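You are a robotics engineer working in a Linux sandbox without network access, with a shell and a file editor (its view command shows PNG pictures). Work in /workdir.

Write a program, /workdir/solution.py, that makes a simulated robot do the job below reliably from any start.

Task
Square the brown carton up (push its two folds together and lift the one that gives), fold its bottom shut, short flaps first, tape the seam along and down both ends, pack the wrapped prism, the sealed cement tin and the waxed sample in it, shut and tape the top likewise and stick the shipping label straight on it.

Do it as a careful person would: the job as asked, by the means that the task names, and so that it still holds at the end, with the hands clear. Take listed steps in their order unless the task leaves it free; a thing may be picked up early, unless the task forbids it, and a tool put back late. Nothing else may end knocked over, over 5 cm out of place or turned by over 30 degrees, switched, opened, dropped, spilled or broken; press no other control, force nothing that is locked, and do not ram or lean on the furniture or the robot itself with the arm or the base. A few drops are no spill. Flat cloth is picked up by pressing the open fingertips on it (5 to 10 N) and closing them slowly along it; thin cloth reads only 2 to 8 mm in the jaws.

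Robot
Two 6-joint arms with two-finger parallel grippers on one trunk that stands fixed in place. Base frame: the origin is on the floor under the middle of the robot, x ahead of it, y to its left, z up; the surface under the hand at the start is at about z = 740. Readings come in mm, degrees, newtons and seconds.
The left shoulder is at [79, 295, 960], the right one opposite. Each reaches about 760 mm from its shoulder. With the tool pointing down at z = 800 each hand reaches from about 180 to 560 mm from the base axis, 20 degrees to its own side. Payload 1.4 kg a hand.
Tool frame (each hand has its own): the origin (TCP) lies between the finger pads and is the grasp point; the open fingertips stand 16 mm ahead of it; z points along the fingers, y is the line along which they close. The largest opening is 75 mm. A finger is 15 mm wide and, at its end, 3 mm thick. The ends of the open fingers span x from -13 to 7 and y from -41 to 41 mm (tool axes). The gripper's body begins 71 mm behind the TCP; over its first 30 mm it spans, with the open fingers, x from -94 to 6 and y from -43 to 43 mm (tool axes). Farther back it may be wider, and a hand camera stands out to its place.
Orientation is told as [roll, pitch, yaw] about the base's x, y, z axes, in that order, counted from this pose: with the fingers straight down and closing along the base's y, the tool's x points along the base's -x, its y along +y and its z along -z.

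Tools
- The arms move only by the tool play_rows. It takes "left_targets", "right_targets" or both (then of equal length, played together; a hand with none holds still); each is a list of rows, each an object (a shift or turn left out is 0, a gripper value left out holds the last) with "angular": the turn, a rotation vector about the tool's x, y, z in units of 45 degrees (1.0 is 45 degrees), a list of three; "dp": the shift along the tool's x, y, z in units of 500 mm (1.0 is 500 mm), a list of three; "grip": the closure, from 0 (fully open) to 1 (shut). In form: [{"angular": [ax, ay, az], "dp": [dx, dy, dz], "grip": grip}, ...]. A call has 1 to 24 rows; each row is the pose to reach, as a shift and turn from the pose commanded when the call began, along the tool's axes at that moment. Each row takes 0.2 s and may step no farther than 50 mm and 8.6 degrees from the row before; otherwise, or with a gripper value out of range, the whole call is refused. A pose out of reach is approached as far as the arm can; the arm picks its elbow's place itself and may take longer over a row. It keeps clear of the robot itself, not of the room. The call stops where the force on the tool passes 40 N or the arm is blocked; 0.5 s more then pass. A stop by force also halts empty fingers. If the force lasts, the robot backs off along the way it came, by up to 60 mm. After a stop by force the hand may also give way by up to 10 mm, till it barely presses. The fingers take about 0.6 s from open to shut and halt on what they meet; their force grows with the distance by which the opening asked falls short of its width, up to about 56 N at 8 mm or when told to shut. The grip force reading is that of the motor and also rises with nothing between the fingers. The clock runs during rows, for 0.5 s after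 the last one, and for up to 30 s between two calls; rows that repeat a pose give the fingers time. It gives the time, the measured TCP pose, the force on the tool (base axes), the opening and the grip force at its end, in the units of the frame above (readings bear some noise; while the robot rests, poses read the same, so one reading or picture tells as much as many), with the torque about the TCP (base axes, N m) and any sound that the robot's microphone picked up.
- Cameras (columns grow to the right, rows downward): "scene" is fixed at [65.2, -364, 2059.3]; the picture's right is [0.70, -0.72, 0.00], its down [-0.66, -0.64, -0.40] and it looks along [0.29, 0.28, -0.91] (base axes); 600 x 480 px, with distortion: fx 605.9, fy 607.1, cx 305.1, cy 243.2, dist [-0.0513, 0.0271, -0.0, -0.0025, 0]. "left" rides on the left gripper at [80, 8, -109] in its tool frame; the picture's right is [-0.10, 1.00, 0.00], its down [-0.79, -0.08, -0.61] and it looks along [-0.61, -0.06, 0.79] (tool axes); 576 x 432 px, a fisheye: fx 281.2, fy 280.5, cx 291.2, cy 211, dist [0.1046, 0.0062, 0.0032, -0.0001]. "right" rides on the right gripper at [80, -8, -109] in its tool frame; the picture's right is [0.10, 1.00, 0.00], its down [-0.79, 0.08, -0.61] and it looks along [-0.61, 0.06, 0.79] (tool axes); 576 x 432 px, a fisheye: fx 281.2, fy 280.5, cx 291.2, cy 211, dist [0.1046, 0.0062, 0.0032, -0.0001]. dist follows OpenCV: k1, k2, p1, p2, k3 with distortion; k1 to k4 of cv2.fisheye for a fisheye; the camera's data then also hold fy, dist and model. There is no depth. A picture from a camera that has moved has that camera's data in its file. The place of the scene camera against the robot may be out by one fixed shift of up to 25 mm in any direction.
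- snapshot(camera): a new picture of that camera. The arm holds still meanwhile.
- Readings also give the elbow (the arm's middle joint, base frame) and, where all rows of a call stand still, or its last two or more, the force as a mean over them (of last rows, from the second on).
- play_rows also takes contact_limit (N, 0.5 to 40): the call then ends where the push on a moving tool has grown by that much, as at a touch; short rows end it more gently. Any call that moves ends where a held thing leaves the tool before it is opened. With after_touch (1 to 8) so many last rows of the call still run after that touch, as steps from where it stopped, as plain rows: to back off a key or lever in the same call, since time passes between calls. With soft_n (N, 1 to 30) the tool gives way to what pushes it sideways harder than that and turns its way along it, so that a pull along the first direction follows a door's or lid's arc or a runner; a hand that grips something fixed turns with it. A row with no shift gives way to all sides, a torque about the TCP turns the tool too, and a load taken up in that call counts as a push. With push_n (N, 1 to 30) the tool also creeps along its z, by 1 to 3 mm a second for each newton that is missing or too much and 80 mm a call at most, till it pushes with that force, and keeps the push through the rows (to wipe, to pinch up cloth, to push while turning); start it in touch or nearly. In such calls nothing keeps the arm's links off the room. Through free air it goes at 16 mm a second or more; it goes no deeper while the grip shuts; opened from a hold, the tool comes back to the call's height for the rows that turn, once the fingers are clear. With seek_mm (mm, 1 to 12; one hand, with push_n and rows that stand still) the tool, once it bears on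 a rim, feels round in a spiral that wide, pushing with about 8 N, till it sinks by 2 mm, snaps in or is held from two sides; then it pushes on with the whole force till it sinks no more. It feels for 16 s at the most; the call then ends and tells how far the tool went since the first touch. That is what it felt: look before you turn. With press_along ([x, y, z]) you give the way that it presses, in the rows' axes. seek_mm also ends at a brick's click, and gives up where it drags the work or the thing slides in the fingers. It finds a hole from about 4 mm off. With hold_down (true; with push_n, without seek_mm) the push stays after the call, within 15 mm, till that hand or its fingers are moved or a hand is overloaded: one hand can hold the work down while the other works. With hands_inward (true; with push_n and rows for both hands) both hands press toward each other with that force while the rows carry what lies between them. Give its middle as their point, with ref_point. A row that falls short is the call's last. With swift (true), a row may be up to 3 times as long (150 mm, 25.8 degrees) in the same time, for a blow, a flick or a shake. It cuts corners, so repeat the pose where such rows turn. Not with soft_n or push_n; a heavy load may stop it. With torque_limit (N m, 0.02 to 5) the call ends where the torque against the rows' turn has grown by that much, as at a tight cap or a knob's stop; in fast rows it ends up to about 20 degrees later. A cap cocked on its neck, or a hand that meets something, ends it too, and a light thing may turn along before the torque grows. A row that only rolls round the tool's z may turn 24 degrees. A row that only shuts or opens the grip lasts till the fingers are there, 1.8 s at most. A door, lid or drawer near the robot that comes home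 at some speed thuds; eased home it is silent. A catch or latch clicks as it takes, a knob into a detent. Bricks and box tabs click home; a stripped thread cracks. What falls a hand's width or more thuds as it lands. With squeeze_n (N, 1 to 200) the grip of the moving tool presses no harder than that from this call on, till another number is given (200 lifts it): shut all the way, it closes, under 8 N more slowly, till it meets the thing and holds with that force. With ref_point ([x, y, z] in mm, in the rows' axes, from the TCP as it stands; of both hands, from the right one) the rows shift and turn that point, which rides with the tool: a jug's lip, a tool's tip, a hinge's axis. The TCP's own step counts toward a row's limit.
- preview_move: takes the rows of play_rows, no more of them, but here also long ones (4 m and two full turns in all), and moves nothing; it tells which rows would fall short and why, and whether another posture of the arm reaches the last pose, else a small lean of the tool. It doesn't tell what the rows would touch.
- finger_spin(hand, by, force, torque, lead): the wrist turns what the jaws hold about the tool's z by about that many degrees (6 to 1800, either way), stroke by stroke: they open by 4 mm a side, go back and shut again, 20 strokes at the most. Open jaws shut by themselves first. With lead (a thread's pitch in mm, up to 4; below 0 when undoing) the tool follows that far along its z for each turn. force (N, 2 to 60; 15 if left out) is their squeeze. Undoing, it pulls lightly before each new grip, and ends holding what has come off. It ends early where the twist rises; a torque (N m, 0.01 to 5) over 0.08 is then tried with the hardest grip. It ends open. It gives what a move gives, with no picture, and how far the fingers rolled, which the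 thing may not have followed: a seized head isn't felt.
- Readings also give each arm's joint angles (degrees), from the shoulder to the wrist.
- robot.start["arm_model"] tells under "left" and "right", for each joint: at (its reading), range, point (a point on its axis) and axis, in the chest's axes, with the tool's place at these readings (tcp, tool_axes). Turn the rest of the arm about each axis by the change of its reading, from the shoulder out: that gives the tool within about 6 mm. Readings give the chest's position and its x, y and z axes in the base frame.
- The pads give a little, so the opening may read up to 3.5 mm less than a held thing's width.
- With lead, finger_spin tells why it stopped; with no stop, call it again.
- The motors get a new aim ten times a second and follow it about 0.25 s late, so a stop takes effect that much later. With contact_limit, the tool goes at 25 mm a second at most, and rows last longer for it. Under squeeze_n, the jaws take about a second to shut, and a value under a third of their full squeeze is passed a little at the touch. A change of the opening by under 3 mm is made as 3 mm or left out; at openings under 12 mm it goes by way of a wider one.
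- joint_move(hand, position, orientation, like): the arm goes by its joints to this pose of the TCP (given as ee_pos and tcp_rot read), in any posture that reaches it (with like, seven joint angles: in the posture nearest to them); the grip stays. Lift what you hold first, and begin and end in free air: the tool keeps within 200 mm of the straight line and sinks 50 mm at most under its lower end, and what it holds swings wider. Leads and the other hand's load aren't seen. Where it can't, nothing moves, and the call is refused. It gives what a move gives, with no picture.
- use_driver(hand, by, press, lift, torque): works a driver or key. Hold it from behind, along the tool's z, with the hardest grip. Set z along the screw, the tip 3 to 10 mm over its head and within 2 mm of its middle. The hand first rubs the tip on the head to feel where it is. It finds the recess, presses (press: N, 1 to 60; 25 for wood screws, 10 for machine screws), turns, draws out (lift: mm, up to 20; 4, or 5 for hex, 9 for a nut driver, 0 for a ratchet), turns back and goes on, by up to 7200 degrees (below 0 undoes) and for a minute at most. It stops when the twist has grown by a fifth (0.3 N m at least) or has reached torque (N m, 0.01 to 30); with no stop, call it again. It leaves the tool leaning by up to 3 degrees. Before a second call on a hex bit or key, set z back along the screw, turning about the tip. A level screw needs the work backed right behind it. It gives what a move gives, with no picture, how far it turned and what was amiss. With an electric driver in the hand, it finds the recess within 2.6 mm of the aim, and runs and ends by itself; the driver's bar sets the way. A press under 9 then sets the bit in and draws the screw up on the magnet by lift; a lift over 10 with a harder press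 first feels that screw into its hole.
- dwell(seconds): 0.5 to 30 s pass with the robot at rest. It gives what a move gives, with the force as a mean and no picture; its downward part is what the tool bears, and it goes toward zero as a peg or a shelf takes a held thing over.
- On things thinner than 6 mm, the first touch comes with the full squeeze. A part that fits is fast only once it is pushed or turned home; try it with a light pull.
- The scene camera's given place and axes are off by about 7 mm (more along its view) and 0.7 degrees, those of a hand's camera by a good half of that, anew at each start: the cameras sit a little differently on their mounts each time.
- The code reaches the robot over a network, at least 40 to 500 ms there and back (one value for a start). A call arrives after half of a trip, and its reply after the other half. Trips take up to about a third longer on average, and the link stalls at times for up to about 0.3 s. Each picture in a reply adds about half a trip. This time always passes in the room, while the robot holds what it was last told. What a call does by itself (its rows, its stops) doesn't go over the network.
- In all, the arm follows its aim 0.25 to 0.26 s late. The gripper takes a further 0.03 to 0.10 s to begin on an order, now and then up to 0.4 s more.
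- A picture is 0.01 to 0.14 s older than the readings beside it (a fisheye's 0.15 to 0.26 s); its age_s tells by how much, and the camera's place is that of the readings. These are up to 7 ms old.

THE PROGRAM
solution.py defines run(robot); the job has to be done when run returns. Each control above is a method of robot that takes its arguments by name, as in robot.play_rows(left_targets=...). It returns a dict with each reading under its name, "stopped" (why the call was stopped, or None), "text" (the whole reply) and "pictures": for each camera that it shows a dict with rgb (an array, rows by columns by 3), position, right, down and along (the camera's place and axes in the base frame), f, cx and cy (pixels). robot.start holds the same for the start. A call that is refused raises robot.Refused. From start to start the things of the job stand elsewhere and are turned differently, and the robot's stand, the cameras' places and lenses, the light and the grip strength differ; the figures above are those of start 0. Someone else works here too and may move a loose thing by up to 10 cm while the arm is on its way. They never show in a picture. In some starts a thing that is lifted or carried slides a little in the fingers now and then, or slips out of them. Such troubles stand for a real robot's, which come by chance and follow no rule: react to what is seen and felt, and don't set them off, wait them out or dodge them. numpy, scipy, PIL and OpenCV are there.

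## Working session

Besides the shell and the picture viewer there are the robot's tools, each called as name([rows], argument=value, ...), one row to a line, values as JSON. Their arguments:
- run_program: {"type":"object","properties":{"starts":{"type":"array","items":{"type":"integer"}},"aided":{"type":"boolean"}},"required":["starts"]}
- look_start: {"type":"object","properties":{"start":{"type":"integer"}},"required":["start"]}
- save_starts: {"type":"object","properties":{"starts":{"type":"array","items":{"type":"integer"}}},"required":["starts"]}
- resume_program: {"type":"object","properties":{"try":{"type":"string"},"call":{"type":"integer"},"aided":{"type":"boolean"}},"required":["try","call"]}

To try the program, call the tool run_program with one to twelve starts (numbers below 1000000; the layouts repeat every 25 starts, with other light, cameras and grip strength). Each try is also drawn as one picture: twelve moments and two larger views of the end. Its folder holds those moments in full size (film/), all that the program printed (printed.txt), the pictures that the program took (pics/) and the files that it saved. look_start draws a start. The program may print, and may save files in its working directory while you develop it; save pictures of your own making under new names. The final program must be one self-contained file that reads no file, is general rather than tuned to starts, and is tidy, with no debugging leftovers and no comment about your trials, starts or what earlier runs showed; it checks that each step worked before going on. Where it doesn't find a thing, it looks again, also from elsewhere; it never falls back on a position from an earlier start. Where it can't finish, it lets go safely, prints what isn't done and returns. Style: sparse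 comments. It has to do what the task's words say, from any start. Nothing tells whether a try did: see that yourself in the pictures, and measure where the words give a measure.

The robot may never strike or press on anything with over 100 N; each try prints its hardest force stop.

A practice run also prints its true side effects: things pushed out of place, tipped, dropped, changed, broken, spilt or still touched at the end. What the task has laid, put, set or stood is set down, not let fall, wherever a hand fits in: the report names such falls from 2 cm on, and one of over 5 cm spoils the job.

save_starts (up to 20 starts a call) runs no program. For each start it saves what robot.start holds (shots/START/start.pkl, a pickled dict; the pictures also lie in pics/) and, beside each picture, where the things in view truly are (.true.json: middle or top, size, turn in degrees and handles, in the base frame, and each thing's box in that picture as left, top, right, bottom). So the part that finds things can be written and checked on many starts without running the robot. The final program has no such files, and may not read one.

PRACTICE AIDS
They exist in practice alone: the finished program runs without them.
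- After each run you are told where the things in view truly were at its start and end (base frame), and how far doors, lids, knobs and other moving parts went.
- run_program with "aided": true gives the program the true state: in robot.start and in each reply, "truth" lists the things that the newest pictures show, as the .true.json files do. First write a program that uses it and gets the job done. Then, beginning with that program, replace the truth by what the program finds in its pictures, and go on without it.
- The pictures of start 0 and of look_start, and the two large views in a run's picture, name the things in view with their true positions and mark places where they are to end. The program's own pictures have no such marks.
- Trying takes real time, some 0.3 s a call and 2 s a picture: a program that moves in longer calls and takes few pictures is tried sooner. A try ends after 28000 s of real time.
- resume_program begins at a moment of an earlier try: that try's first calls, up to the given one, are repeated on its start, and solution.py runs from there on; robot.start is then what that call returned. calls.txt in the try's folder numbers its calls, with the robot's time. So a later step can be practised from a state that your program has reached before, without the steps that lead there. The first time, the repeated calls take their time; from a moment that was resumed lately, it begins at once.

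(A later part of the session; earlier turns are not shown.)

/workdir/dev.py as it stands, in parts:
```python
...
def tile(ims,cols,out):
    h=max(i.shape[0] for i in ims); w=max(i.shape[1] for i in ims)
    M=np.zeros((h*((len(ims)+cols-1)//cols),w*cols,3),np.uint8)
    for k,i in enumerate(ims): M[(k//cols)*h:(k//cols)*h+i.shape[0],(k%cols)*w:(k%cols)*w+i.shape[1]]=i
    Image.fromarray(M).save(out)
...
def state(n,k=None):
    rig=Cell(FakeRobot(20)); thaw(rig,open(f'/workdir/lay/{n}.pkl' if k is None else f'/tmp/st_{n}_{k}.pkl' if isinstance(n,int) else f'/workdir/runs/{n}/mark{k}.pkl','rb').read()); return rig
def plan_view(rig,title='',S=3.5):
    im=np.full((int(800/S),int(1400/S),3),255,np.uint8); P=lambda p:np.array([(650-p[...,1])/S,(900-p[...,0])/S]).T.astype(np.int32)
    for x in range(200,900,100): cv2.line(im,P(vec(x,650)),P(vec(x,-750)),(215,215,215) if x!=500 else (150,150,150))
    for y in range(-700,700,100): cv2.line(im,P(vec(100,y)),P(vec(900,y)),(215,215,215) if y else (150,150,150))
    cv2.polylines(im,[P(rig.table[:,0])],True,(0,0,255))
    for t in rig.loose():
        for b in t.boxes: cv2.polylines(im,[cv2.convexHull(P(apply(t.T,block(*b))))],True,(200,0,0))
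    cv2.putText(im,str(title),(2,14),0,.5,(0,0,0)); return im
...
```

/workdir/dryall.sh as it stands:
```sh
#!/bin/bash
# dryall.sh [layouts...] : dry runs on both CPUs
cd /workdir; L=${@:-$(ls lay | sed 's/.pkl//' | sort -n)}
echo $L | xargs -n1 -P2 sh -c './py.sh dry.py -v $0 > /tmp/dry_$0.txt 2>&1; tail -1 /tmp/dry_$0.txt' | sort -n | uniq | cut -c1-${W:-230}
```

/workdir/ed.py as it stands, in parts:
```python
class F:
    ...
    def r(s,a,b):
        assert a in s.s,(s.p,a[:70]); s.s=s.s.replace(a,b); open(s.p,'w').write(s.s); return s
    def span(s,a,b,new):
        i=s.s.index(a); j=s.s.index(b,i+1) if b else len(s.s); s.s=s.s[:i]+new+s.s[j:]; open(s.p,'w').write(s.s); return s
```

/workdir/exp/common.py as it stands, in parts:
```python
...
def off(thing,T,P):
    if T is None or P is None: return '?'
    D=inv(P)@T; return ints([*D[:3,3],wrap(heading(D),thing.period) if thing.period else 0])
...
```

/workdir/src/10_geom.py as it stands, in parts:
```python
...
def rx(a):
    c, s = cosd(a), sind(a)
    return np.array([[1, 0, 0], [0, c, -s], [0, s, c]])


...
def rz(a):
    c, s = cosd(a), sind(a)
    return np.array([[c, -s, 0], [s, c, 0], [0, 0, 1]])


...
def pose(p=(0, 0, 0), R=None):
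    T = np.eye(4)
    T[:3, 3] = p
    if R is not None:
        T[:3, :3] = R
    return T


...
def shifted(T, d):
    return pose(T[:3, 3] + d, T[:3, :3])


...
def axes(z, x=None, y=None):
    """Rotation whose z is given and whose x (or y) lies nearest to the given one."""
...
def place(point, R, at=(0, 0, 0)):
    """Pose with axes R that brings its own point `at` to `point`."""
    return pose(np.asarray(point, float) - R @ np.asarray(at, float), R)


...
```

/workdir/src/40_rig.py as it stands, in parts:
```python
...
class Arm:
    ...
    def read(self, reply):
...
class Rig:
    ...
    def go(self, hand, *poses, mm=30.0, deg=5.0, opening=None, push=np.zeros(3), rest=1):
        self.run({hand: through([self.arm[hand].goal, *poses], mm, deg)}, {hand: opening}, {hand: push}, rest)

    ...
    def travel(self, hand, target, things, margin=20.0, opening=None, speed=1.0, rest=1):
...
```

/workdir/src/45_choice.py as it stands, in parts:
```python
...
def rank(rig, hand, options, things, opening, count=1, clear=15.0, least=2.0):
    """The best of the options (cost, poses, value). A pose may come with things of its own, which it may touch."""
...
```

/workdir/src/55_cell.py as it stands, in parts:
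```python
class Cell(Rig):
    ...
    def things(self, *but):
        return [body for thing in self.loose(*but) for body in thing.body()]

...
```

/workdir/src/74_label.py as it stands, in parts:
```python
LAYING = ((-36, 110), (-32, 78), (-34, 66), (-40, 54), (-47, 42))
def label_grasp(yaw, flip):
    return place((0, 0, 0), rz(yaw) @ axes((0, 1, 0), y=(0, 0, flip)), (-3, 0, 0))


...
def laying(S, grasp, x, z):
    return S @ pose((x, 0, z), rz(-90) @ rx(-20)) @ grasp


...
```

```bash
cd /workdir && cat src/65_fold.py src/70_tape.py
```

```text
def astride(B, hand, along, across):
    """Axes of a hand that closes across the seam, leaning inward along it and away from the robot."""
    return B[:3, :3] @ rx(across) @ ry(SIDE[hand] * along) @ axes(-UP, x=(SIDE[hand], 0, 0))


def against(F, R, radius):
    """Pose of a shut hand that touches the outside of a flap at its middle, with its tip or with its side."""
    T = place(apply(F, (0, 0, radius)), R, TIP)
    p = apply(inv(F) @ T, SHUT_FINGERS)
    height = p[:, 0] + 2 * np.maximum(0, p[:, 2] - FLAP)
    weight = np.exp((height.min() - height) / 2)
    return shifted(T, F[:3, :3] @ (CARD / 2 - height.min(), -weight @ p[:, 1] / weight.sum(), 0))


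def overfold(carton):
    """How far the short flaps can be pushed in."""
    return 140 if carton.lower == OPEN else 128


def short_for(rig, B, things):
    last, dice, near = overfold(rig.carton), rig.dice(), wall_plates(B) + flap_plates(B, 1)[2:]

    def touch(h, R, angle, off=0.0):
        F = flap_frame(B, 1, SIDES[0] * SIDE[h], angle)
        return shifted(against(F, R, np.interp(angle, (90, 120), (58, 52))), F[:3, 0] * off)

    def options(h):
        for _ in range(70):
            along, across, spin = dice.uniform((20, -20, -25), (172 - last, 20, 25))
            way = functools.partial(touch, h, astride(B, h, along, across) @ rz(spin))
            yield abs(across) / 5 + abs(spin) / 10, ((way(*at), near) for at in ((0, 15), (50,), (90,), (last,))), way

    return choose_pair(rig, options, things)


def short_cost(rig, B, things):
    return short_for(rig, B, things)[0]


def fold_short(rig):
    """Pushes both short flaps in at once, well past shut, and holds them there till their creases have set."""
    position(rig, short_cost, (440, -30, -90), carrying, 20)
    carton, B, last = rig.carton, rig.carton.T, overfold(rig.carton)
    ways = short_for(rig, B, rig.things(carton))[1]
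    require(ways, "the short flaps are out of reach")

    def force(h, angle):
        return -flap_frame(B, 1, SIDES[0] * SIDE[h], angle)[:3, 0] * np.interp(angle, (0, 30), (0, 4))

    for h in HANDS:
        rig.travel(h, ways[h](0, 15), rig.things(), opening=0)
    rig.watch()
    rig.trim(*HANDS)
    rig.go_both(*[ways[h](0) for h in HANDS], mm=5)
    angles = np.linspace(0, last, 29)[1:]
    rig.follow({h: [ways[h](a) for a in angles] for h in HANDS}, {h: [force(h, a) for a in angles] for h in HANDS}, 2, 4)
    carton.fold((80, 80, 0, 0))
    rig.call("dwell", seconds=12)
    trace(rig, f"in {[round(rig.arm[h].miss) for h in HANDS]}")  # dev
    rig.run({h: [ways[h](a, (last - a) / 4) for a in np.linspace(last, 65, 8)] for h in HANDS})
    rig.go_both(*[shifted(rig.arm[h].goal, UP * 65) for h in HANDS])
    require(not upstanding(rig), "a short flap has not stayed down")


def upstanding(rig):
    """Looks at everything, and gives the flaps that should lie folded in but are seen standing against the table."""
    views, carton, found = rig.review(), rig.carton, []
    for side, angle in enumerate(carton.upper):
        points = apply(flap_frame(carton.T, 1, SIDES[side], 5), [(0, y, z) for y in range(-60, 61, 10) for z in (45, 55, 65)])
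        seen = []
        for view in views:
            eye, px = view.T[:3, 3], view.project(points)
            behind = eye + (points - eye) * (eye[2] - TABLE) / np.maximum(eye[2] - points[:, 2:], 1)
            free = (view.sample(px, clear_of(view, rig.loose(), 4)) > 0.9) & [rig.inland(p) > 25 for p in behind]
            seen += list(view.sample(px, share(view, "card"))[free])
        log("   flap", side, angle, len(seen), round(sum(seen))) if angle and sum(seen) > 2 else 0  # dev
        if angle > 30 and len(seen) > 5 and np.mean(seen) > 0.6:
            found.append(side)
    return found


def spanning(B, tilt, twist, depth):
    """Pose of an open hand with a fingertip on each short flap, leaning away from the far long flap."""
    out = SIDES[2]
    R = B[:3, :3] @ rz(twist) @ axes(out * sind(tilt) - UP * cosd(tilt), x=-out)
    return place(apply(B, out * (108 * sind(tilt) / cosd(tilt) - 66) + UP * (HEIGHT / 2 - depth)), R, TIP)


def span_for(rig, B, things):
    walls = wall_plates(B)
    ways = [(abs(tilt - 23) / 2 + abs(twist) / 2, functools.partial(spanning, B, tilt, twist)) for tilt in (15, 20, 25, 30) for twist in (0, -8, 8)]
    return choose(rig, "right", [(cost, [way(-95), (way(30), walls)], way) for cost, way in ways], things, 75)


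def crease_for(rig, B, side, things):
    body, end = [carton_body(B, top=HEIGHT / 2 - 12)], SIDES[side][1]
    ways = [(abs(slant - 75) / 10, functools.partial(pinch, B, side, end * 98, end * slant, flip)) for slant in range(45, 106, 5) for flip in (1, -1)]
    stations = ((0, 45), (0,), (22,), (45, 45), (45,), (65,), (80,))
    options = ((cost, ((way(*at), body) for at in stations), way) for cost, way in ways)
    return choose(rig, "left", options, things + [flap_plates(B, 1, (0, 0, 45, 0))[5 - side]], 4)


def crease(rig, side):
    """The left hand pinches a long flap by its end and turns it in, so that it comes to rest half shut."""
    carton, B, left = rig.carton, rig.carton.T, rig.arm["left"]
    way = crease_for(rig, B, side, rig.things(carton))[1]
    require(way, "a long flap is out of reach")

    def turn(start, end):
        angles = np.linspace(start, end, 2 + int(abs(end - start) / 4))[1:]
        shares = np.minimum(1, (angles - rest) / 14) if end > start else (angles - end) / 50
        wrenches = [np.r_[-UP * 4, B[:3, 0] * SIDES[side][1] * (0.41 - 0.25 * sind(a))] * k for a, k in zip(angles, shares)]
        rig.run({"left": [way(a) for a in angles]}, push={"left": wrenches})
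        trace(rig, f"turn {end} {ints(gap(left.now, left.goal))}")  # dev

    rest = carton.upper[side]
    take_flap(rig, "left", way(rest))
    turn(rest, 30)
    require(left.miss < 20, "a long flap is caught on the short ones")
    turn(30, 80)
    carton.fold(carton.upper[:side] + (45,) + carton.upper[side + 1:])
    rig.call("dwell", seconds=4)
    turn(80, 45)
    leave_flap(rig, "left")


def fold_long(rig):
    """Folds the long flaps half in; meanwhile the right hand keeps the short ones out of their way."""
    carton = rig.carton
    position(rig, closing_cost, taping_place(carton), carrying, 30)
    if carton.upper[2] < 30:
        span = span_for(rig, carton.T, rig.things(carton))[1]
        require(span, "the short flaps cannot be held down")
        rig.travel("right", span(-95), rig.things(), opening=75)
        rig.watch("right")
        rig.go("right", span(-25), mm=15)
        rig.trim("right")
        rig.go("right", span(30), mm=6)
        crease(rig, 2)
        rig.go("right", span(-95), mm=15)
        rig.review()
    if carton.upper[3] < 30:
        crease(rig, 3)
    standing = upstanding(rig)
    carton.fold(tuple(angle * (side not in standing) for side, angle in enumerate(carton.upper)))
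    require(not standing, "a long flap has not stayed in")


def closing_cost(rig, B, things):
    return total_of(lambda: span_for(rig, B, things)[0], lambda: crease_for(rig, B, 2, things)[0],
                    lambda: crease_for(rig, B, 3, things)[0], lambda: taping_cost(rig, B, things))


def pin_reach(angle):
    return float(np.interp(angle, (45, 85), (37.5, 24)))


def pinning(B, R, angle, lift=0.0):
    height = HEIGHT / 2 - 0.5 + ((HALF[1] - CARD / 2 - pin_reach(angle)) * cosd(angle) + CARD / 2) / sind(angle)
    return tip_on(apply(B, (-25, 0, height + lift)), R, -UP)


def pin_for(rig, B, things):
    ways = [(abs(lean - 25) / 3, functools.partial(pinning, B, astride(B, "left", lean, 0))) for lean in range(10, 55, 5)]
    return choose(rig, "left", [(cost, [way(40, 25), (way(90), [carton_body(B, top=LID)])], way) for cost, way in ways], things, 75)


def pin_flaps(rig, pin):
    """The left hand presses both long flaps shut, a finger on each."""
    def force(angle):
        return -UP * 840 * np.clip((angle - 40) / 32, 0, 1) * sind(angle) ** 2 / (HALF[1] - CARD / 2 - pin_reach(angle))

    first = rig.carton.upper[2] - 5
    rig.travel("left", pin(first, 25), rig.things(), opening=2 * pin_reach(first))
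    rig.watch("left")
    rig.trim("left")
    rig.go("left", pin(first), mm=8)
    angles = [*np.linspace(40, 90, 14), 90, 90]
    rig.follow({"left": [pin(max(a, first)) for a in angles]}, {"left": [force(a) for a in angles[:-1]] + [force(90) - UP * 4]}, 4, 2,
               [2 * pin_reach(max(a, first)) for a in angles])
    _, aside, above = (rig.arm["left"].now - pin(90))[:3, 3] @ rig.carton.T[:3, :3]
    trace(rig, f"pin {aside:.0f} {above:.0f}")  # dev
    require(abs(aside) < 15 and -25 < above < 4, "the long flaps are not pressed shut")


ROLLER, ROLLER_RADIUS = vec(236, -35, 0), 12.0
END, TAIL = HALF[0] + ROLLER_RADIUS, 60.0
GUN_TILTS = (0, 8, 15, 22)


class Stroke:
    """The gun's way over the seam. A step is the roller's x and z, the gun's slope, and its push along x and z."""

    def __init__(self, rig, B, grasp):
        self.rig, self.arm, self.grasp = rig, rig.arm["right"], grasp
        self.S = B @ pose((0, 0, LID), rz(180))
        self.step = vec(-END - 30, -TAIL, 92, 0, 0)

    def gun(self, x, z, slope):
        R = np.column_stack([(-cosd(slope), 0, -sind(slope)), (-sind(slope), 0, cosd(slope)), (0, 1, 0)])
        return self.S @ place((x, 0, z), R, ROLLER)

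    def hand(self, x, z, slope):
        return self.gun(x, z, slope) @ self.grasp

    def wrench(self, step):
        force = self.S[:3, 0] * step[3] + UP * step[4]
        return np.r_[force, np.cross(apply(self.gun(*step[:3]), ROLLER) - self.hand(*step[:3])[:3, 3], force) / 1000]

    def roller(self):
        return apply(inv(self.S) @ self.arm.now @ inv(self.grasp), ROLLER)

    def learn(self, off):
        """Takes note that the roller truly lies so far from where it is reckoned."""
        self.grasp = pose(-(self.grasp @ inv(self.arm.now) @ self.S)[:3, :3] @ off) @ self.grasp

    def go(self, *keys, mm=7.0, rest=1):
        """Gives the number of times that the tape was heard coming off the roll."""
        steps, rips = [], self.rig.heard.count("rip")
        for key in map(np.array, keys):
            d = key - self.step
            steps += list(np.linspace(self.step, key, 1 + max(1, math.ceil(max(norm(d[:2]) / mm, abs(d[2]) / 3, norm(d[3:]) / 2))))[1:])
            self.step = key
        self.rig.run({"right": [self.hand(*s[:3]) for s in steps]}, push={"right": [self.wrench(s) for s in steps]}, rest=rest)
        log("   gun", ints(self.step), "at", ints(self.roller()), "F", ints(self.arm.force @ self.S[:3, :3]))  # dev
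        require(norm(self.roller()[::2] - self.step[:2]) < 30, "the tape gun has been held up")
        return self.rig.heard.count("rip") - rips

    def bulk(self, *keys):
        return [Balls(np.vstack([self.arm.bulk(self.arm.solve(self.hand(*key))[0], Gun.width).balls, moved(self.gun(*key), Gun.balls)]))
                for key in keys]


def stroke_for(rig, B, things):
    """The best tilt of the hand on the gun for taping the carton there."""
    keys = [(-END - 30, -TAIL, 92), (-END, -TAIL, 92), (-END, 12, 92), (-55, 12, 85), (15, 12, 63), (85, 12, 42),
            (END, 10, 36), (END, -TAIL, 36), (END, -TAIL, 60), (END + 25, -TAIL, 60)]
    strokes = [(abs(tilt - 8) / 8, Stroke(rig, B, Gun.grasp(tilt))) for tilt in GUN_TILTS]
    tight = min(room(moved(strokes[0][1].gun(*key), Gun.balls), things) for key in keys)
    options = [(cost + max(0, 30 - tight) / 2, [s.hand(*key) for key in keys], s.grasp) for cost, s in strokes if tight > 8]
    return choose(rig, "right", options, things + [carton_body(B, top=LID)], Gun.width)


def steadying(rig, stroke, things):
    """Where the left hand can wait for the gun to pass, and then hold the carton down."""
    S, left, dice = stroke.S, rig.arm["left"], rig.dice()
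    passing = stroke.bulk((-55, 12, 85), (-10, 12, 72), (35, 12, 58))
    ending = stroke.bulk((85, 12, 42), (END, -TAIL, 36), (END + 20, -TAIL, 60))
    body = [Box(S, (-HALF[0], -HALF[1], -200), (HALF[0], HALF[1], 0))]

    def options():
        for _ in range(150):
            R = leaning(dice, unit(S[:3, 1] * 0.4 - UP), 30)
            x, y = dice.uniform((-20, -55), (30, -25))
            T = tip_on(apply(S, (x, y, 0)), R, -UP)
            wait = shifted(T, UP * 25 + S[:3, 1] * (-105 - y))
            q, spare = left.solve(wait)
            if spare > 2 and room(left.balls(q, 0), passing) > 20:
                yield 10 * (1 + R[2, 2]) - x / 15 - y / 8, [wait, (T, body)], (wait, T)
    return choose(rig, "left", options(), things + ending, 0, clear=30, least=12)


def taping_cost(rig, B, things):
    """With the bottom, that takes in steadying the light carton and turning it over afterwards."""
    things = rig.things(rig.carton, rig.gun, *rig.items)
    cost, grasp = stroke_for(rig, B, things)
    bottom = [lambda: steadying(rig, Stroke(rig, B, grasp), things)[0] / 2, lambda: tipping_cost(rig, B, things) / 2]
    return total_of(lambda: cost, lambda: pin_for(rig, B, things)[0], *bottom * (rig.carton.lower == OPEN))


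def turn_gun(rig, goal):
    """Slides the gun on the table."""
    grasp = hold_for(rig, "right", rig.gun, Gun.grasps(), rig.gun.T, goal)[1]
    require(grasp is not None, "the tape gun is out of reach")
    take(rig, "right", rig.gun, grasp)
    set_down(rig, "right", goal)
    rig.find(rig.gun, [rig.look("scene"), rig.look("right")])


def ready_gun(rig, grasp):
    """Turns the gun till the wrist can take it as the taping needs."""
    gun = rig.gun

    def cost(T):
        return hold_for(rig, "right", gun, [(0, grasp)], T, turned(T, rz(-5), T[:3, 3]))[0]

    for patience in (12, 30):
        if cost(gun.T) > patience:
            there, goal = find_place(rig, gun, (*gun.T[:2, 3], heading(gun.T) + 30), (25, 25, 12), lambda T: footing(rig, gun, T),
                                     lambda T: total_of(lambda: 2 * cost(T), lambda: hold_for(rig, "right", gun, Gun.grasps(), gun.T, T)[0]))
            log("gun", where(gun.T), round(min(999, cost(gun.T))), "to", goal is not None and where(goal), round(min(there, 999)))  # dev
            if goal is not None and cost(goal) + 6 < cost(gun.T):
                turn_gun(rig, goal)
    require(hold_for(rig, "right", gun, [(0, grasp)], gun.T)[0] < math.inf, "the tape gun cannot be taken")


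def return_gun(rig):
    gun = rig.gun

    def astray():
        return norm(apply(gun.T, gun.middle) - apply(gun.home, gun.middle)) > 22 or not close(gun, gun.home, 35, 15)

    if astray():
        turn_gun(rig, gun.home)
    require(not astray(), "the tape gun is not back in its place")


def tape(rig):
    """Shuts the long flaps and runs the gun up one end, along the seam and down the other end."""
    carton, right = rig.carton, rig.arm["right"]
    position(rig, taping_cost, taping_place(carton), dragging if carton.upper == SHUT else carrying, 70)
    B, things = carton.T, rig.things(carton, rig.gun)
    grasp, pin = stroke_for(rig, B, things)[1], pin_for(rig, B, things)[1]
    require(grasp is not None and pin, "the seam is out of reach")
    steady = steadying(rig, Stroke(rig, B, grasp), things)[1] if carton.lower == OPEN else None
    ready_gun(rig, grasp)
    take(rig, "right", rig.gun, grasp)
    rig.go("right", shifted(right.goal, UP * 90), mm=12)
    pin_flaps(rig, pin)
    run_seam(rig, Stroke(rig, B, right.grasp), things + [carton_body(B, top=LID)], steady)
    bring_over(rig, "right", rig.gun.T)
    set_down(rig, "right", rig.gun.T)
    require(taped(carton, rig.review()), "there is no tape on the seam")


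def taping_place(carton):
    return (450, -100, -30) if carton.lower == OPEN else (495, -170, -65)


def run_seam(rig, stroke, things, steady):
    left = rig.arm["left"]
    rig.travel("right", stroke.hand(*stroke.step[:3]), things, speed=0.7)
    rig.look("right")  # dev
    stroke.go((-END, -TAIL, 92, 0, 0), (-END, -TAIL, 92, 6, 0), rest=3)
    stroke.learn(vec(-END - stroke.roller()[0], 0, 0))
    rips = stroke.go((-END, -TAIL, 92, 6, 0), (-END, -8, 92, 6, 1), (-END, 2, 92, 3, 1), (-END + 3, 18, 91, 0.5, 0), (-98, 19, 90, 0.5, 0), mm=5)
    require(rips > 1, "the tape has not taken on the first end")
    stroke.go((-95, 12, 90, 0.5, 0), (-92, 12, 90, 0.5, -4), (-85, 12, 89, 0.5, -7), (-42, 12, 83, 0.5, -7))
    rig.carton.fold(SHUT)
    trace(rig, "on")  # dev
    rig.run({"left": [left.aim] * 3}, push={"left": [-UP * 12, -UP * 6, UP * 0]})
    rig.go("left", shifted(left.goal, UP * 25 + stroke.S[:3, 0] * 20))
    rig.travel("left", steady[0] if steady else PARK["left"], things, opening=0 if steady else 75)
    stroke.go((90, 12, 42, 0.5, -7))
    if steady:
        rig.go("left", shifted(steady[1], UP * 20))
        rig.go("left", steady[1], mm=7)
        rig.run({"left": [steady[1]] * 4}, push={"left": [-UP * force for force in (4, 8, 13, 18)]})
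    trace(rig, "held")  # dev
    give = 3 if steady else 12
    stroke.go((106, 12, 38, 0.5, -6), (114, 13, 36, 0, 0), (END, 10, 36, 0, 0), (END + 2, -12, 36, 0, 0), mm=5)
    more = stroke.go((END, -14, 36, -5, 0)) + stroke.go((END - give / 2, 8 - TAIL, 36, -6, -1), (END - give, -TAIL, 36, -6, -1), mm=5)
    more += stroke.go((END - give, -TAIL, 60, -4.5, 0))
    stroke.go((END - give, -TAIL, 60, 0, 0), (END + 25, -TAIL, 60, 0, 0))
    trace(rig, f"cut {rips} {more}")  # dev
    if steady:
        rig.run({"left": [steady[1]] * 3}, push={"left": [-UP * 12, -UP * 6, UP * 0]})
        rig.go("left", shifted(steady[1], UP * 20), steady[0])
        rig.park("left")
    require(more > 1, "the tape has not taken on the second end")


def taped(carton, views):
    """Whether the seam shows tape, which is warmer in colour than the card beside it, wherever it is in view."""
    view = views[0]
    px = view.project(apply(carton.T, [[(x, y, LID) for y in (0, -8, 8, -62, -55, 55, 62)] for x in range(-100, 101, 5)]))
    warmth = view.sample(px, tones(view)[..., 0])[view.sample(px, view.clear).min(1) > 0.9]
    log("   seam", ints(10 * (warmth[::3, :3].max(1) - np.median(warmth[::3, 3:], 1))))  # dev
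    return (warmth[:, :3].max(1) - np.median(warmth[:, 3:], 1) < 0.15).sum() < 3
```

```bash
cd /workdir && cat dev.py exp/common.py exp/lib.py exp/drypatch.py ed.py py.sh
```

```text
import pickle,json,glob,os,sys,time
DEV={}
def log(*a): print(*a)
def dev_reply(*a): pass
dev_view=dev_reach=dev_moved=dev_found=trace=dev_reply
for _f in sorted(glob.glob('/workdir/src/[1-8]*.py')): exec(compile(open(_f).read(),_f,'exec'))
exec(open('/workdir/exp/common.py').read())
from PIL import Image
np.set_printoptions(precision=1,suppress=True,linewidth=200)
def load_view(png):
    d=json.load(open(png[:-4]+'.json')); d['rgb']=np.array(Image.open(png).convert('RGB')); return View(d)
def start_truth(s):
    T={}
    for c in ['scene','left','right']:
        for t in json.load(open(f'/workdir/shots/{s}/pics/000_{c}.true.json'))['things']: T[t['name']]=t
    return T
def tile(ims,cols,out):
    h=max(i.shape[0] for i in ims); w=max(i.shape[1] for i in ims)
    M=np.zeros((h*((len(ims)+cols-1)//cols),w*cols,3),np.uint8)
    for k,i in enumerate(ims): M[(k//cols)*h:(k//cols)*h+i.shape[0],(k%cols)*w:(k%cols)*w+i.shape[1]]=i
    Image.fromarray(M).save(out)
class FakeRobot:
    Refused=RuntimeError
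    def __init__(s,n): s.start=pickle.load(open(f'/workdir/shots/{n}/start.pkl','rb'))
def load_views(run):
    out=[]
    if os.path.exists(f'/workdir/runs/{run}/views.z'):
        D=pickle.loads(zlib.decompress(open(f'/workdir/runs/{run}/views.z','rb').read())); F=sorted((f for f in glob.glob(f'/workdir/runs/{run}/pics/*.png')),key=lambda f:int(os.path.basename(f).split('_')[0]))[-len(D):]
        for d,f in zip(D,F):
            v=Lazy.__new__(Lazy); v.__dict__.update(d); v.file=f; v.clear=v.clear.astype(np.float32)/255; assert v.camera in f; out.append(v)
        return out
    for d in pickle.load(open(f'/workdir/runs/{run}/views.pkl','rb')):
        v=View.__new__(View); v.__dict__.update(d); out.append(v)
    return out
def gaze(v,target,width,size=420,up=(0,0,1),marks=()):
    """undistorted look at target, `width` mm wide"""
    o=v.T[:3,3]; a=unit(np.asarray(target,float)-o); r=unit(np.cross(a,up)); d=np.cross(a,r)
    s=(np.arange(size)/size-.5)*width; P=np.asarray(target,float)+s[None,:,None]*r+s[:,None,None]*d
    im=cv2.remap(v.rgb,v.project(P).astype(np.float32),None,cv2.INTER_CUBIC)
    for m in marks:
        w=m-o; w=w*((np.asarray(target)-o)@a)/(w@a); cv2.circle(im,(int((w@r/width+.5)*size),int((w@d/width+.5)*size)),1,(0,255,0),-1)
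    return im
def bright(im,g=0.7): return (255*(im/255.)**g).astype(np.uint8)
def last_run(): return sorted(os.listdir('/workdir/runs'),key=lambda r:int(r.split('_')[0]))[-1]
def prep(V,rig=None,tints=None):
    """gives old stored views their masks and tints"""
    rig=rig or Rig(FakeRobot(20))
    for v in V:
        v.shares={}
        if not hasattr(v,'clear'):
            T=v.T; B={h:a.bulk(v.joints[h],v.openings[h]).balls for h,a in rig.arm.items()}
            if v.camera!='scene': B[v.camera]=moved(T@inv(rig.arm[v.camera].at(v.joints[v.camera])@v.mount),B[v.camera])
            v.hide(np.vstack(list(B.values())))
    tints=tints or {c:table_tone([v for v in V if v.camera==c][:6]) for c in {v.camera for v in V}}
    for v in V: v.tints=tints
    return V
def draw(v,looks,reach=5,im=None,k=2):
    im=cv2.resize(v.rgb,None,fx=k,fy=k) if im is None else im
    for c,S in looks.items():
        w,n=silhouette(S,v.T[:3,3],8)
        if not len(w): continue
        p=w@np.vstack(S); sh,good,out=edges(v,c,p,n,reach)
        for q,s,g in zip(v.project(p),sh,good): cv2.circle(im,tuple(int(x) for x in np.clip((q+.5)*k,-9,9999)),1,(0,255,0) if g else (255,0,0) if s else (0,0,255),-1)
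    return im
class Lazy(View):
    def rgb(s): return np.array(Image.open(s.file).convert('RGB'))
def rig_of(v):
    rig=Cell(FakeRobot(20)); thaw(rig,v.state); return rig

def state(n,k=None):
    rig=Cell(FakeRobot(20)); thaw(rig,open(f'/workdir/lay/{n}.pkl' if k is None else f'/tmp/st_{n}_{k}.pkl' if isinstance(n,int) else f'/workdir/runs/{n}/mark{k}.pkl','rb').read()); return rig
def plan_view(rig,title='',S=3.5):
    im=np.full((int(800/S),int(1400/S),3),255,np.uint8); P=lambda p:np.array([(650-p[...,1])/S,(900-p[...,0])/S]).T.astype(np.int32)
    for x in range(200,900,100): cv2.line(im,P(vec(x,650)),P(vec(x,-750)),(215,215,215) if x!=500 else (150,150,150))
    for y in range(-700,700,100): cv2.line(im,P(vec(100,y)),P(vec(900,y)),(215,215,215) if y else (150,150,150))
    cv2.polylines(im,[P(rig.table[:,0])],True,(0,0,255))
    for t in rig.loose():
        for b in t.boxes: cv2.polylines(im,[cv2.convexHull(P(apply(t.T,block(*b))))],True,(200,0,0))
    cv2.putText(im,str(title),(2,14),0,.5,(0,0,0)); return im
def grid(f,xs,ys,hs):
    print('    ',*[f'{y:7d}' for y in ys])
    for x in xs:
        print(f'{x:4d}',*[(lambda c,h:f'{min(c,999):3.0f}/{h:<3d}'[:7] if c<1e9 else '   .   ')(*min((f(x,y,h),abs(h)) for h in hs)) for y in ys])


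import pickle, json, time, traceback, sys, types, base64, zlib
np.set_printoptions(precision=1,suppress=True,linewidth=220)
def ints(v): return ' '.join(str(int(round(x))) for x in v)
def where(T): return f"({ints([*T[:2,3],heading(T)])})" if abs(T[2,2])>.9 else f"({ints(T[:3,3])} z->{atan2d(T[1,2],T[0,2]):.0f})"
_M=types.ModuleType('sol'); sys.modules['sol']=_M
for _c in(Arm,Blank,Carton,Item,Gun,Feeder,Label,Leaflet,Box,Drum,Balls): _c.__module__='sol'; setattr(_M,_c.__name__,_c)
def freeze(rig,**extra): return pickle.dumps(({k:v for k,v in vars(rig).items() if k!='robot' and not callable(v)},extra))
def thaw(rig,data):
    d,extra=pickle.loads(data); fresh=rig.items; vars(rig).update(d)
    for a in rig.arm.values(): a.set_error(a.error)
    for a,b in zip(rig.items,fresh): a.tilts=b.tilts
    return extra
NAMES={'tape gun':'red tape gun','label feeder':'shipping label','leaflet':'carton leaflet','label':'shipping label'}
def truth_box(N):
    th=90
    for k in('left','right','back'):
        if f'brown carton {k} wall' in N: th=N[f'brown carton {k} wall']['now']; th=180-th if k=='back' else th
    c=75*cosd(th); W={'front':vec(-c,76.75*sind(th),0),'back':vec(c,-76.75*sind(th),0),'left':vec(-111.75,0,0),'right':vec(111.75,0,0)}; P=[];Q=[]
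    for k,w in W.items():
        n='brown carton' if k=='front' else f'brown carton {k} wall'
        if n in N: P.append(w); Q.append(N[n]['centre'])
        for e,s in(('top',1),('bottom',-1)):
            n=f'brown carton {k} {e} flap'
            if n in N: P.append(w+UP*s*(50 if k in('front','back') else 46.5)); Q.append(N[n]['pivot'])
    if len(P)<4: return None,th
    P,Q=np.array(P),np.array(Q); R=Rotation.align_vectors(Q-Q.mean(0),P-P.mean(0))[0].as_matrix()
    return place(Q.mean(0),R,P.mean(0)),th
def true_pose(thing,T):
    if isinstance(thing,Blank):
        if 'brown carton' not in T: return None
        t=T['brown carton']; a=t['centre']; b=T.get('brown carton back wall',{}).get('pivot')
        return on_table(a[0],a[1],atan2d(b[1]-a[1],b[0]-a[0]) if b and thing.corner<40 else t['yaw'])
    if isinstance(thing,Carton):
        B=truth_box(T)[0]
        return None if B is None else min((B@pose(R=R) for R in(np.eye(3),rx(180),ry(180),rz(180))),key=lambda P:gap(P,thing.T)[1])
    t=T.get(NAMES.get(thing.name,thing.name))
    if t and thing.name!='leaflet': return pose(t['handles'][0] if 'handles' in t else t['centre'],rz(t['yaw']))
    if t: return thing.at(*t['centre'][:2],t['yaw'])
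def off(thing,T,P):
    if T is None or P is None: return '?'
    D=inv(P)@T; return ints([*D[:3,3],wrap(heading(D),thing.period) if thing.period else 0])
def flaps(N): return '/'.join(' '.join(str(round(N[n]['now'])) if n in N else '-' for k in('right','left','front','back') for n in[f'brown carton {k} {e} flap']) for e in('bottom','top'))
LOG=open('log.txt','w')
DEV={'n':0,'truth':{},'now':{},'clock':0,'views':[]}
def log(*a):
    print(*a,file=LOG); LOG.flush()
def dev_reply(rig,name,reply):
    DEV['n']+=1; DEV['clock']=reply.get('clock',DEV['clock']); DEV['last']=reply
    if name=='snapshot': DEV['now']={t['name']:t for t in reply.get('truth',[]) or []}; DEV['truth'].update(DEV['now'])
    else: DEV['truth']={}
def dev_view(rig,view):
    view.n=DEV['n']; view.truth=DEV['now']; view.step=DEV['step']; view.state=freeze(rig); DEV['views'].append(view)
def dev_reach(arm,path):
    sp=[(arm.solve(p)[1],k) for k,p in enumerate(path) if np.ndim(p)==2]
    if sp and min(sp)[0]<-1: log('!! spare',arm.hand,round(min(sp)[0],1),ints(arm.solve(path[min(sp)[1]])[0]))
def dev_moved(rig,hands,r):
    extra=[l for l in r['text'].split('\n') if l and not l.startswith(('stops so','hardest press','left_','right_','clock','chest','left joints','right joints'))]
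    if all(l.startswith('heard') for l in extra): print(*[l[7:] for l in extra],end=' '*len(extra),file=LOG)
    else: log('!!',DEV['n'],[l[:130] for l in extra])
def dev_found(rig,thing,score,T,note=''):
    P=true_pose(thing,DEV['truth']); o=off(thing,T,P)
    if note or score<.55 or (o!='?' and max(abs(int(x)) for x in o.split())>5): log('   ',note or 'saw',DEV['n'],thing.name,f'{score:.2f}',T is not None and where(T),'err',o)
def trace(rig,name=''):
    if DEV['aided']: rig.look('scene')
    B,th=truth_box(DEV['now']); P=true_pose(rig.carton,DEV['now'])
    log('  ',name,f"#{DEV['n']}",*([] if P is None else[f'th {th:.0f} off',ints((inv(rig.carton.T)@P)[:3,3]),'rot',ints(rotlog((inv(rig.carton.T)@P)[:3,:3])),flaps(DEV['now'])]))
def dev_trouble(rig,t):
    if isinstance(t,rig.robot.Refused): DEV['n']+=1
    log('TROUBLE',DEV['n'],t,[f.name for f in traceback.extract_tb(t.__traceback__)][1:-1])
def run(robot):
    rig=Cell(robot); first=0; DEV['aided']='truth' in robot.start; DEV['step']=0
    if 'SAVED' in globals():
        x=thaw(rig,zlib.decompress(base64.b64decode(SAVED))); first,DEV['n']=x['k'],x['n']
        if 'left_ee_pos' in robot.start:
            for a in rig.arm.values(): a.read(robot.start)
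    try:
        if 'main' in globals(): main(rig)
        else:
          for k,(name,step) in list(enumerate(STEPS))[first:]:
            open(f'mark{k}.pkl','wb').write(freeze(rig,k=k,n=DEV['n'])); DEV['step']=k
            log(f"== {k} {name} #{DEV['n']} t{DEV['clock']:.0f} cpu{time.process_time():.0f}",*([f"th {truth_box(DEV['truth'])[1]:.0f}",flaps(DEV['truth'])] if k>2 and DEV['aided'] else []))
            if k>LAST: break
            if not attempt(rig,step): log('FAILED',name); attempt(rig,let_go); break
          else: log('DONE',f"#{DEV['n']} t{DEV['clock']:.0f}")
    except Exception: log(traceback.format_exc()[-900:])
    for v in DEV['views']: v.shares={}; v.clear=(v.clear*255).astype(np.uint8)
    open('views.z','wb').write(zlib.compress(pickle.dumps([{k:x for k,x in vars(v).items() if k!='rgb'} for v in DEV['views']]),1))
class F:
    def __init__(s,n):
        import glob; s.p=glob.glob(f'/workdir/src/{n}_*.py')[0] if isinstance(n,int) else n; s.s=open(s.p).read()
    def r(s,a,b):
        assert a in s.s,(s.p,a[:70]); s.s=s.s.replace(a,b); open(s.p,'w').write(s.s); return s
    def span(s,a,b,new):
        i=s.s.index(a); j=s.s.index(b,i+1) if b else len(s.s); s.s=s.s[:i]+new+s.s[j:]; open(s.p,'w').write(s.s); return s
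#!/bin/bash
cd /workdir; PYTHONPATH=$PYTHONPATH:/workdir OMP_NUM_THREADS=1 OPENBLAS_NUM_THREADS=1 python3 "$@"
```

```bash
cd /workdir && cat > /tmp/e.py <<'E'
from ed import F
F(74).span('def label_grasp','def laying','''def label_grasp(yaw, flip):
    return place((0, 8, 0), rz(yaw) @ axes((0, 1, 0), y=(0, 0, flip)), (-3, 0, 8))


def peeling(feeder, grasp, pitch):
    """The hand's poses as it comes to the label's free end, takes it, and pulls it off."""
    P = feeder @ pose((0, -30, 0), rx(-pitch)) @ pose((0, -26, 0)) @ grasp
    return [shifted(P, feeder[:3, :3] @ off) for off in ((0, -45, 0), (0, 0, 0), (0, -25, 20), (0, -55, 70))]


''').r('''[laying(S, grasp, *at) for at in (LAYING[0], LAYING[-1])], grasp) for cost, grasp in grasps]''',
'''[laying(S, way[0], *at) for at in (LAYING[0], LAYING[-1], LEAVING)], way) for cost, way in grasps]''').r(
'''(-40, 54), (-47, 42))
''','''(-40, 54), (-47, 42))
LEAVING = (-80, 45)
''').span('''        options = [(abs(yaw) / 10, peeling''','''        around =''','''        ways = [(abs(yaw) / 8 + pitch / 8, (label_grasp(yaw, flip), pitch)) for yaw in range(-60, 61, 12) for flip in (1, -1) for pitch in (0, 14, 26)]
        options = [(cost, peeling(rig.feeder.T, *way), way) for cost, way in ways]
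''').r('''grasps = [(cost, grasp) for cost, grasp, _ in rank(rig, hand, options, around, 24, 22)]''','''grasps = [found[:2] for found in rank(rig, hand, options, around, 36, 30)]''').r(
'''    hand, grasp = way
    rig.travel(hand, peeling(rig.feeder.T, grasp)[0], rig.things(), opening=24)''','''    hand, (grasp, pitch) = way
    rig.travel(hand, peeling(rig.feeder.T, grasp, pitch)[0], rig.things(), opening=30 + pitch / 2)''').r(
'''poses = peeling(rig.feeder.T, grasp)''','''poses = peeling(rig.feeder.T, grasp, pitch)''').r('grasp[2, 1])  # dev','grasp[2, 1], pitch)  # dev').r(
'''[(0, rig.label.grasp)]''','''[(0, [rig.label.grasp])]''').r('S, grasp, R = way','S, (grasp,), R = way').r('''    rig.go(hand, laying(S, grasp, -80, 42), mm=5)
    rig.go(hand, laying(S, grasp, -150, 100))
''','''    rig.go(hand, laying(S, grasp, *LEAVING), mm=5)
''')
E
./py.sh /tmp/e.py; ./dryall.sh 0 3 4 21 9 19
cat > /tmp/v.py <<'E'
exec(open('/workdir/dev.py').read())
ims=[]
for n in (5,8,14,11):
    ims+= [plan_view(state(n),n),plan_view(state(n,'f'),f'{n} fail')]
tile(ims,2,'v/a.png')
E
./py.sh /tmp/v.py
```

```text
0 S S (392 -76 -74)39 (408 -56 -82)2 (442 -128 -30)23 G (380 -27 -104)5 S (391 -34 -103)2 (531 -145 -65)11 (530 -140 -66)9 38s 817s
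3 S (405 -40 -87)95 (433 -28 -82)2 (442 -128 -30)23 G (393 -27 -98)8 (398 19 -99)2 (544 -114 -71)13 (546 -112 -70)10 38s 800s
4 S S (472 -96 -90)0 (426 -20 -82)2 (466 -100 -25)22 G (416 9 -93)5 (447 -37 -107)2 (490 -198 -66)10 (492 -196 -65)27 39s 826s
9 S (392 -124 -82)1 (402 -112 -82)3 (442 -128 -30)23 G S (393 1 -96)3 (404 -6 -95)3 (495 -173 -51)9 (494 -168 -52)7 43s 802s
19 S (446 -40 -98)4 (420 -28 -98)2 (442 -128 -30)23 G (411 1 -96)4 (398 19 -99)2 (526 -114 -79)15 (528 -112 -78)6 38s 793s
21 S (369 -152 -82)75 (408 -112 -82)8 (430 -128 -25)23 G S (375 20 -88)4 (386 14 -87)5 (459 -201 -57)15 (458 -196 -58)6 45s 802sTraceback (most recent call last):
  File "/tmp/v.py", line 4, in <module>
    ims+= [plan_view(state(n),n),plan_view(state(n,'f'),f'{n} fail')]
                                           ~~~~~^^^^^^^
  File "<string>", line 72, in state
FileNotFoundError: [Errno 2] No such file or directory: '/tmp/st_11_f.pkl'
```

View /workdir/v/a.png

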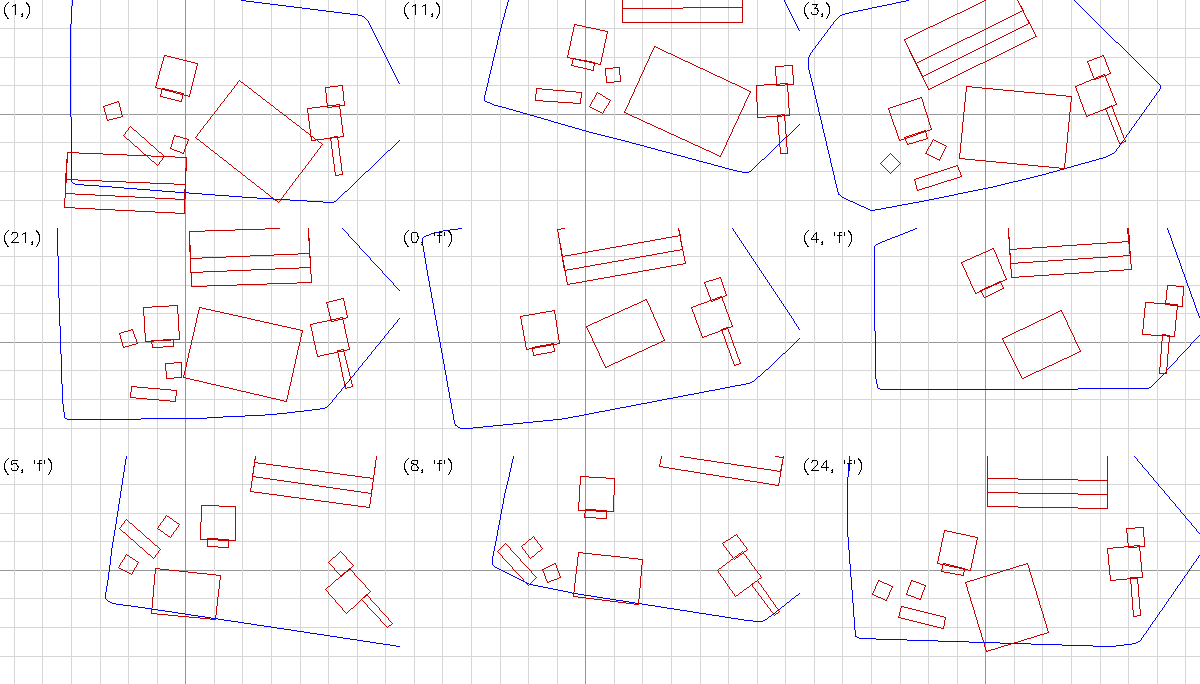

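```bash
cd /workdir && ./dryall.sh 5 8 14 11 24 13; for n in 5 8 14; do grep -v "^==" /tmp/dry_$n.txt | head -n -1| cut -c1-100; echo; done
cat > /tmp/v.py <<'E'
exec(open('/workdir/dev.py').read())
ims=[plan_view(state(n),n) for n in (5,8,14)]+[plan_view(state(n,'f'),f'{n} fail') for n in (5,8,14)]
tile(ims,3,'v/a.png')
E
./py.sh /tmp/v.py
```

```text
5 S S (423 -96 -82)10 (415 -56 -90)5 (430 -184 -30)38 G S S FAIL 7 no way to pack the wrapped prism ['pack'] 32s 472s
8 S S S (459 -96 -98)17 (489 -58 -97)5 (475 -100 -28)32 G S S S S S S FAIL 7 no way to pack the wrapped prism ['pack'] 42s 587s
11 FAIL 2 no place for the carton is in reach ['square', 'position'] 4s 0s
13 S (459 -40 -98)1 !go_both/fold_short-5 (433 -28 -98)2 (442 -128 -30)23 G (411 20 -96)4 (422 14 -95)2 (513 -117 -81)19 (512 -112 -82)9 38s 779s
14 S S (441 -124 -92)5 (438 -9 -82)2 (442 -128 -30)23 G (411 20 -96)8 FAIL 9 no way to pack the waxed sample ['pack'] 37s 502s
24 S (374 -76 -74)4 FAIL 3 no place for the carton is in reach ['fold_short', 'position'] 24s 88s
position squaring_cost (491 -299 -88) here 999
   goal (422 -98 -82) 27
shift wrapped prism left (420 -4 77) to (430 200 59) 3
shift waxed sample left (522 -10 73) to (520 200 59) 4
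position squaring_cost (423 -96 -82) here 10
position short_cost (419 -93 818 z->-171) here 999
   goal (417 -58 -90) 12
   stand left 20 -2 77 110 [ 0.9  0.  -0.5] 12
position short_cost (415 -56 -90) here 5
position closing_cost (416 -56 -89) here 999
   goal (432 -184 -30) 44
position closing_cost (430 -184 -30) here 38
position taping_cost (429 -185 -31) here 38
gun (358 -698 12) 999 to (351 -673 42) 8
   follow -1 -1 0 [0.1 0.1 0. ]
   follow -1 -1 0 [0.2 0.2 0. ]
   follow -1 -1 0 [ 0.3  0.3 -0.1]
   follow -1 -1 1 [ 0.5  0.4 -0.2]
   follow -1 -1 1 [ 0.7  0.5 -0.3]
   follow -1 -1 1 [ 0.9  0.6 -0.4]
   follow -1 -1 1 [ 1.   0.7 -0.6]
   follow -1 -1 1 [ 1.2  0.8 -0.7]
position tipping_cost (428 -181 -30) here 21
position packing_cost (433 -194 854 z->150) here 999
   goal (417 0 -96) 31
shift wrapped prism left (430 200 59) to (610 160 49) 11
   stand right 0 52 -77 111 [-0.7  0.  -0.7] 5
position packing_cost (416 1 -96) here 40
shift wrapped prism left (610 160 49) to (610 160 49) 28

position squaring_cost (571 -241 -110) here 999
   goal (458 -98 -98) 29
shift wrapped prism left (539 -24 177) to (520 212 -165) 4
shift sealed cement tin left (448 -105 -118) to (469 80 -132) 4
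position squaring_cost (459 -96 -98) here 17
shift sealed cement tin left (469 80 -132) to (640 188 -132) 4
position short_cost (455 -93 818 z->173) here 999
   goal (463 -66 -88) 19
   stand left 20 -52 77 110 [ 0.9  0.  -0.5] 13
position short_cost (462 -65 -87) here 999
   goal (489 -58 -98) 11
position short_cost (489 -58 -97) here 5
position closing_cost (487 -58 -98) here 999
   goal (473 -100 -28) 35
position closing_cost (475 -100 -28) here 32
position taping_cost (472 -97 -27) here 27
gun (423 -634 2) 999 to (398 -634 36) 7
   follow 0 1 0 [-0.1 -0.1  0.1]
   follow 0 1 0 [-0.2 -0.3  0.1]
   follow 0 1 0 [-0.3 -0.4  0.2]
   follow 0 1 0 [-0.3 -0.5  0.3]
   follow 0 1 0 [-0.4 -0.6  0.3]
   follow 0 1 0 [-0.4 -0.8  0.2]
   follow 0 1 1 [-0.4 -0.9  0.1]
   follow 0 1 1 [-0.4 -1.1  0. ]
position tipping_cost (464 -102 -27) here 19
position packing_cost (476 -109 854 z->153) here 999
   goal (466 -76 -96) 85
shift wrapped prism left (520 212 -165) to (520 240 -137) 2
shift waxed sample left (560 124 -130) to (490 120 -144) 3
shift sealed cement tin left (640 188 -132) to (610 200 -132) 4
   stand right 0 53 -77 112 [-0.5  0.  -0.9] 4
position packing_cost (472 -79 -96) here 70
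shift wrapped prism left (520 240 -137) to (520 240 -137) 3
shift waxed sample left (490 120 -144) to (490 120 -158) 2
shift sealed cement tin left (610 200 -132) to (580 188 -142) 4

position squaring_cost (507 -213 -128) here 999
   goal (440 -126 -92) 10
position squaring_cost (441 -124 -92) here 5
shift wrapped prism left (375 96 -91) to (430 280 -91) 1
shift sealed cement tin left (493 70 -174) to (520 280 -174) 2
position short_cost (437 -121 818 z->178) here 999
   goal (440 -10 -82) 7
   stand left 20 -52 77 111 [ 0.7  0.  -0.7] 8
position short_cost (438 -9 -82) here 2
position closing_cost (439 -9 -81) here 999
   goal (445 -128 -30) 25
position closing_cost (442 -128 -30) here 23
position taping_cost (442 -129 -31) here 20
gun (391 -609 11) 999 to (391 -609 49) 5
   follow 0 1 0 [-0.1 -0.1  0.1]
   follow 0 1 0 [-0.2 -0.2  0.1]
   follow 0 1 0 [-0.3 -0.4  0.2]
   follow 0 1 0 [-0.4 -0.5  0.3]
   follow 0 1 0 [-0.4 -0.6  0.3]
   follow 0 1 0 [-0.4 -0.8  0.3]
   follow 0 1 1 [-0.4 -0.9  0.2]
   follow 0 1 1 [-0.4 -1.1  0.1]
position tipping_cost (441 -125 -30) here 9
position packing_cost (446 -138 854 z->150) here 999
   goal (412 20 -96) 12
   stand right 0 52 -77 111 [-0.7  0.  -0.7] 5
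position packing_cost (411 20 -96) here 8
pack wrapped prism left 4 6 48
position packing_cost (417 17 -96) here 88
   goal (417 20 -82) 19
position packing_cost (424 22 -82) here 15
pack sealed cement tin left 7 65 -16
position packing_cost (422 17 -82) here 75
   goal (412 28 -98) 74
```

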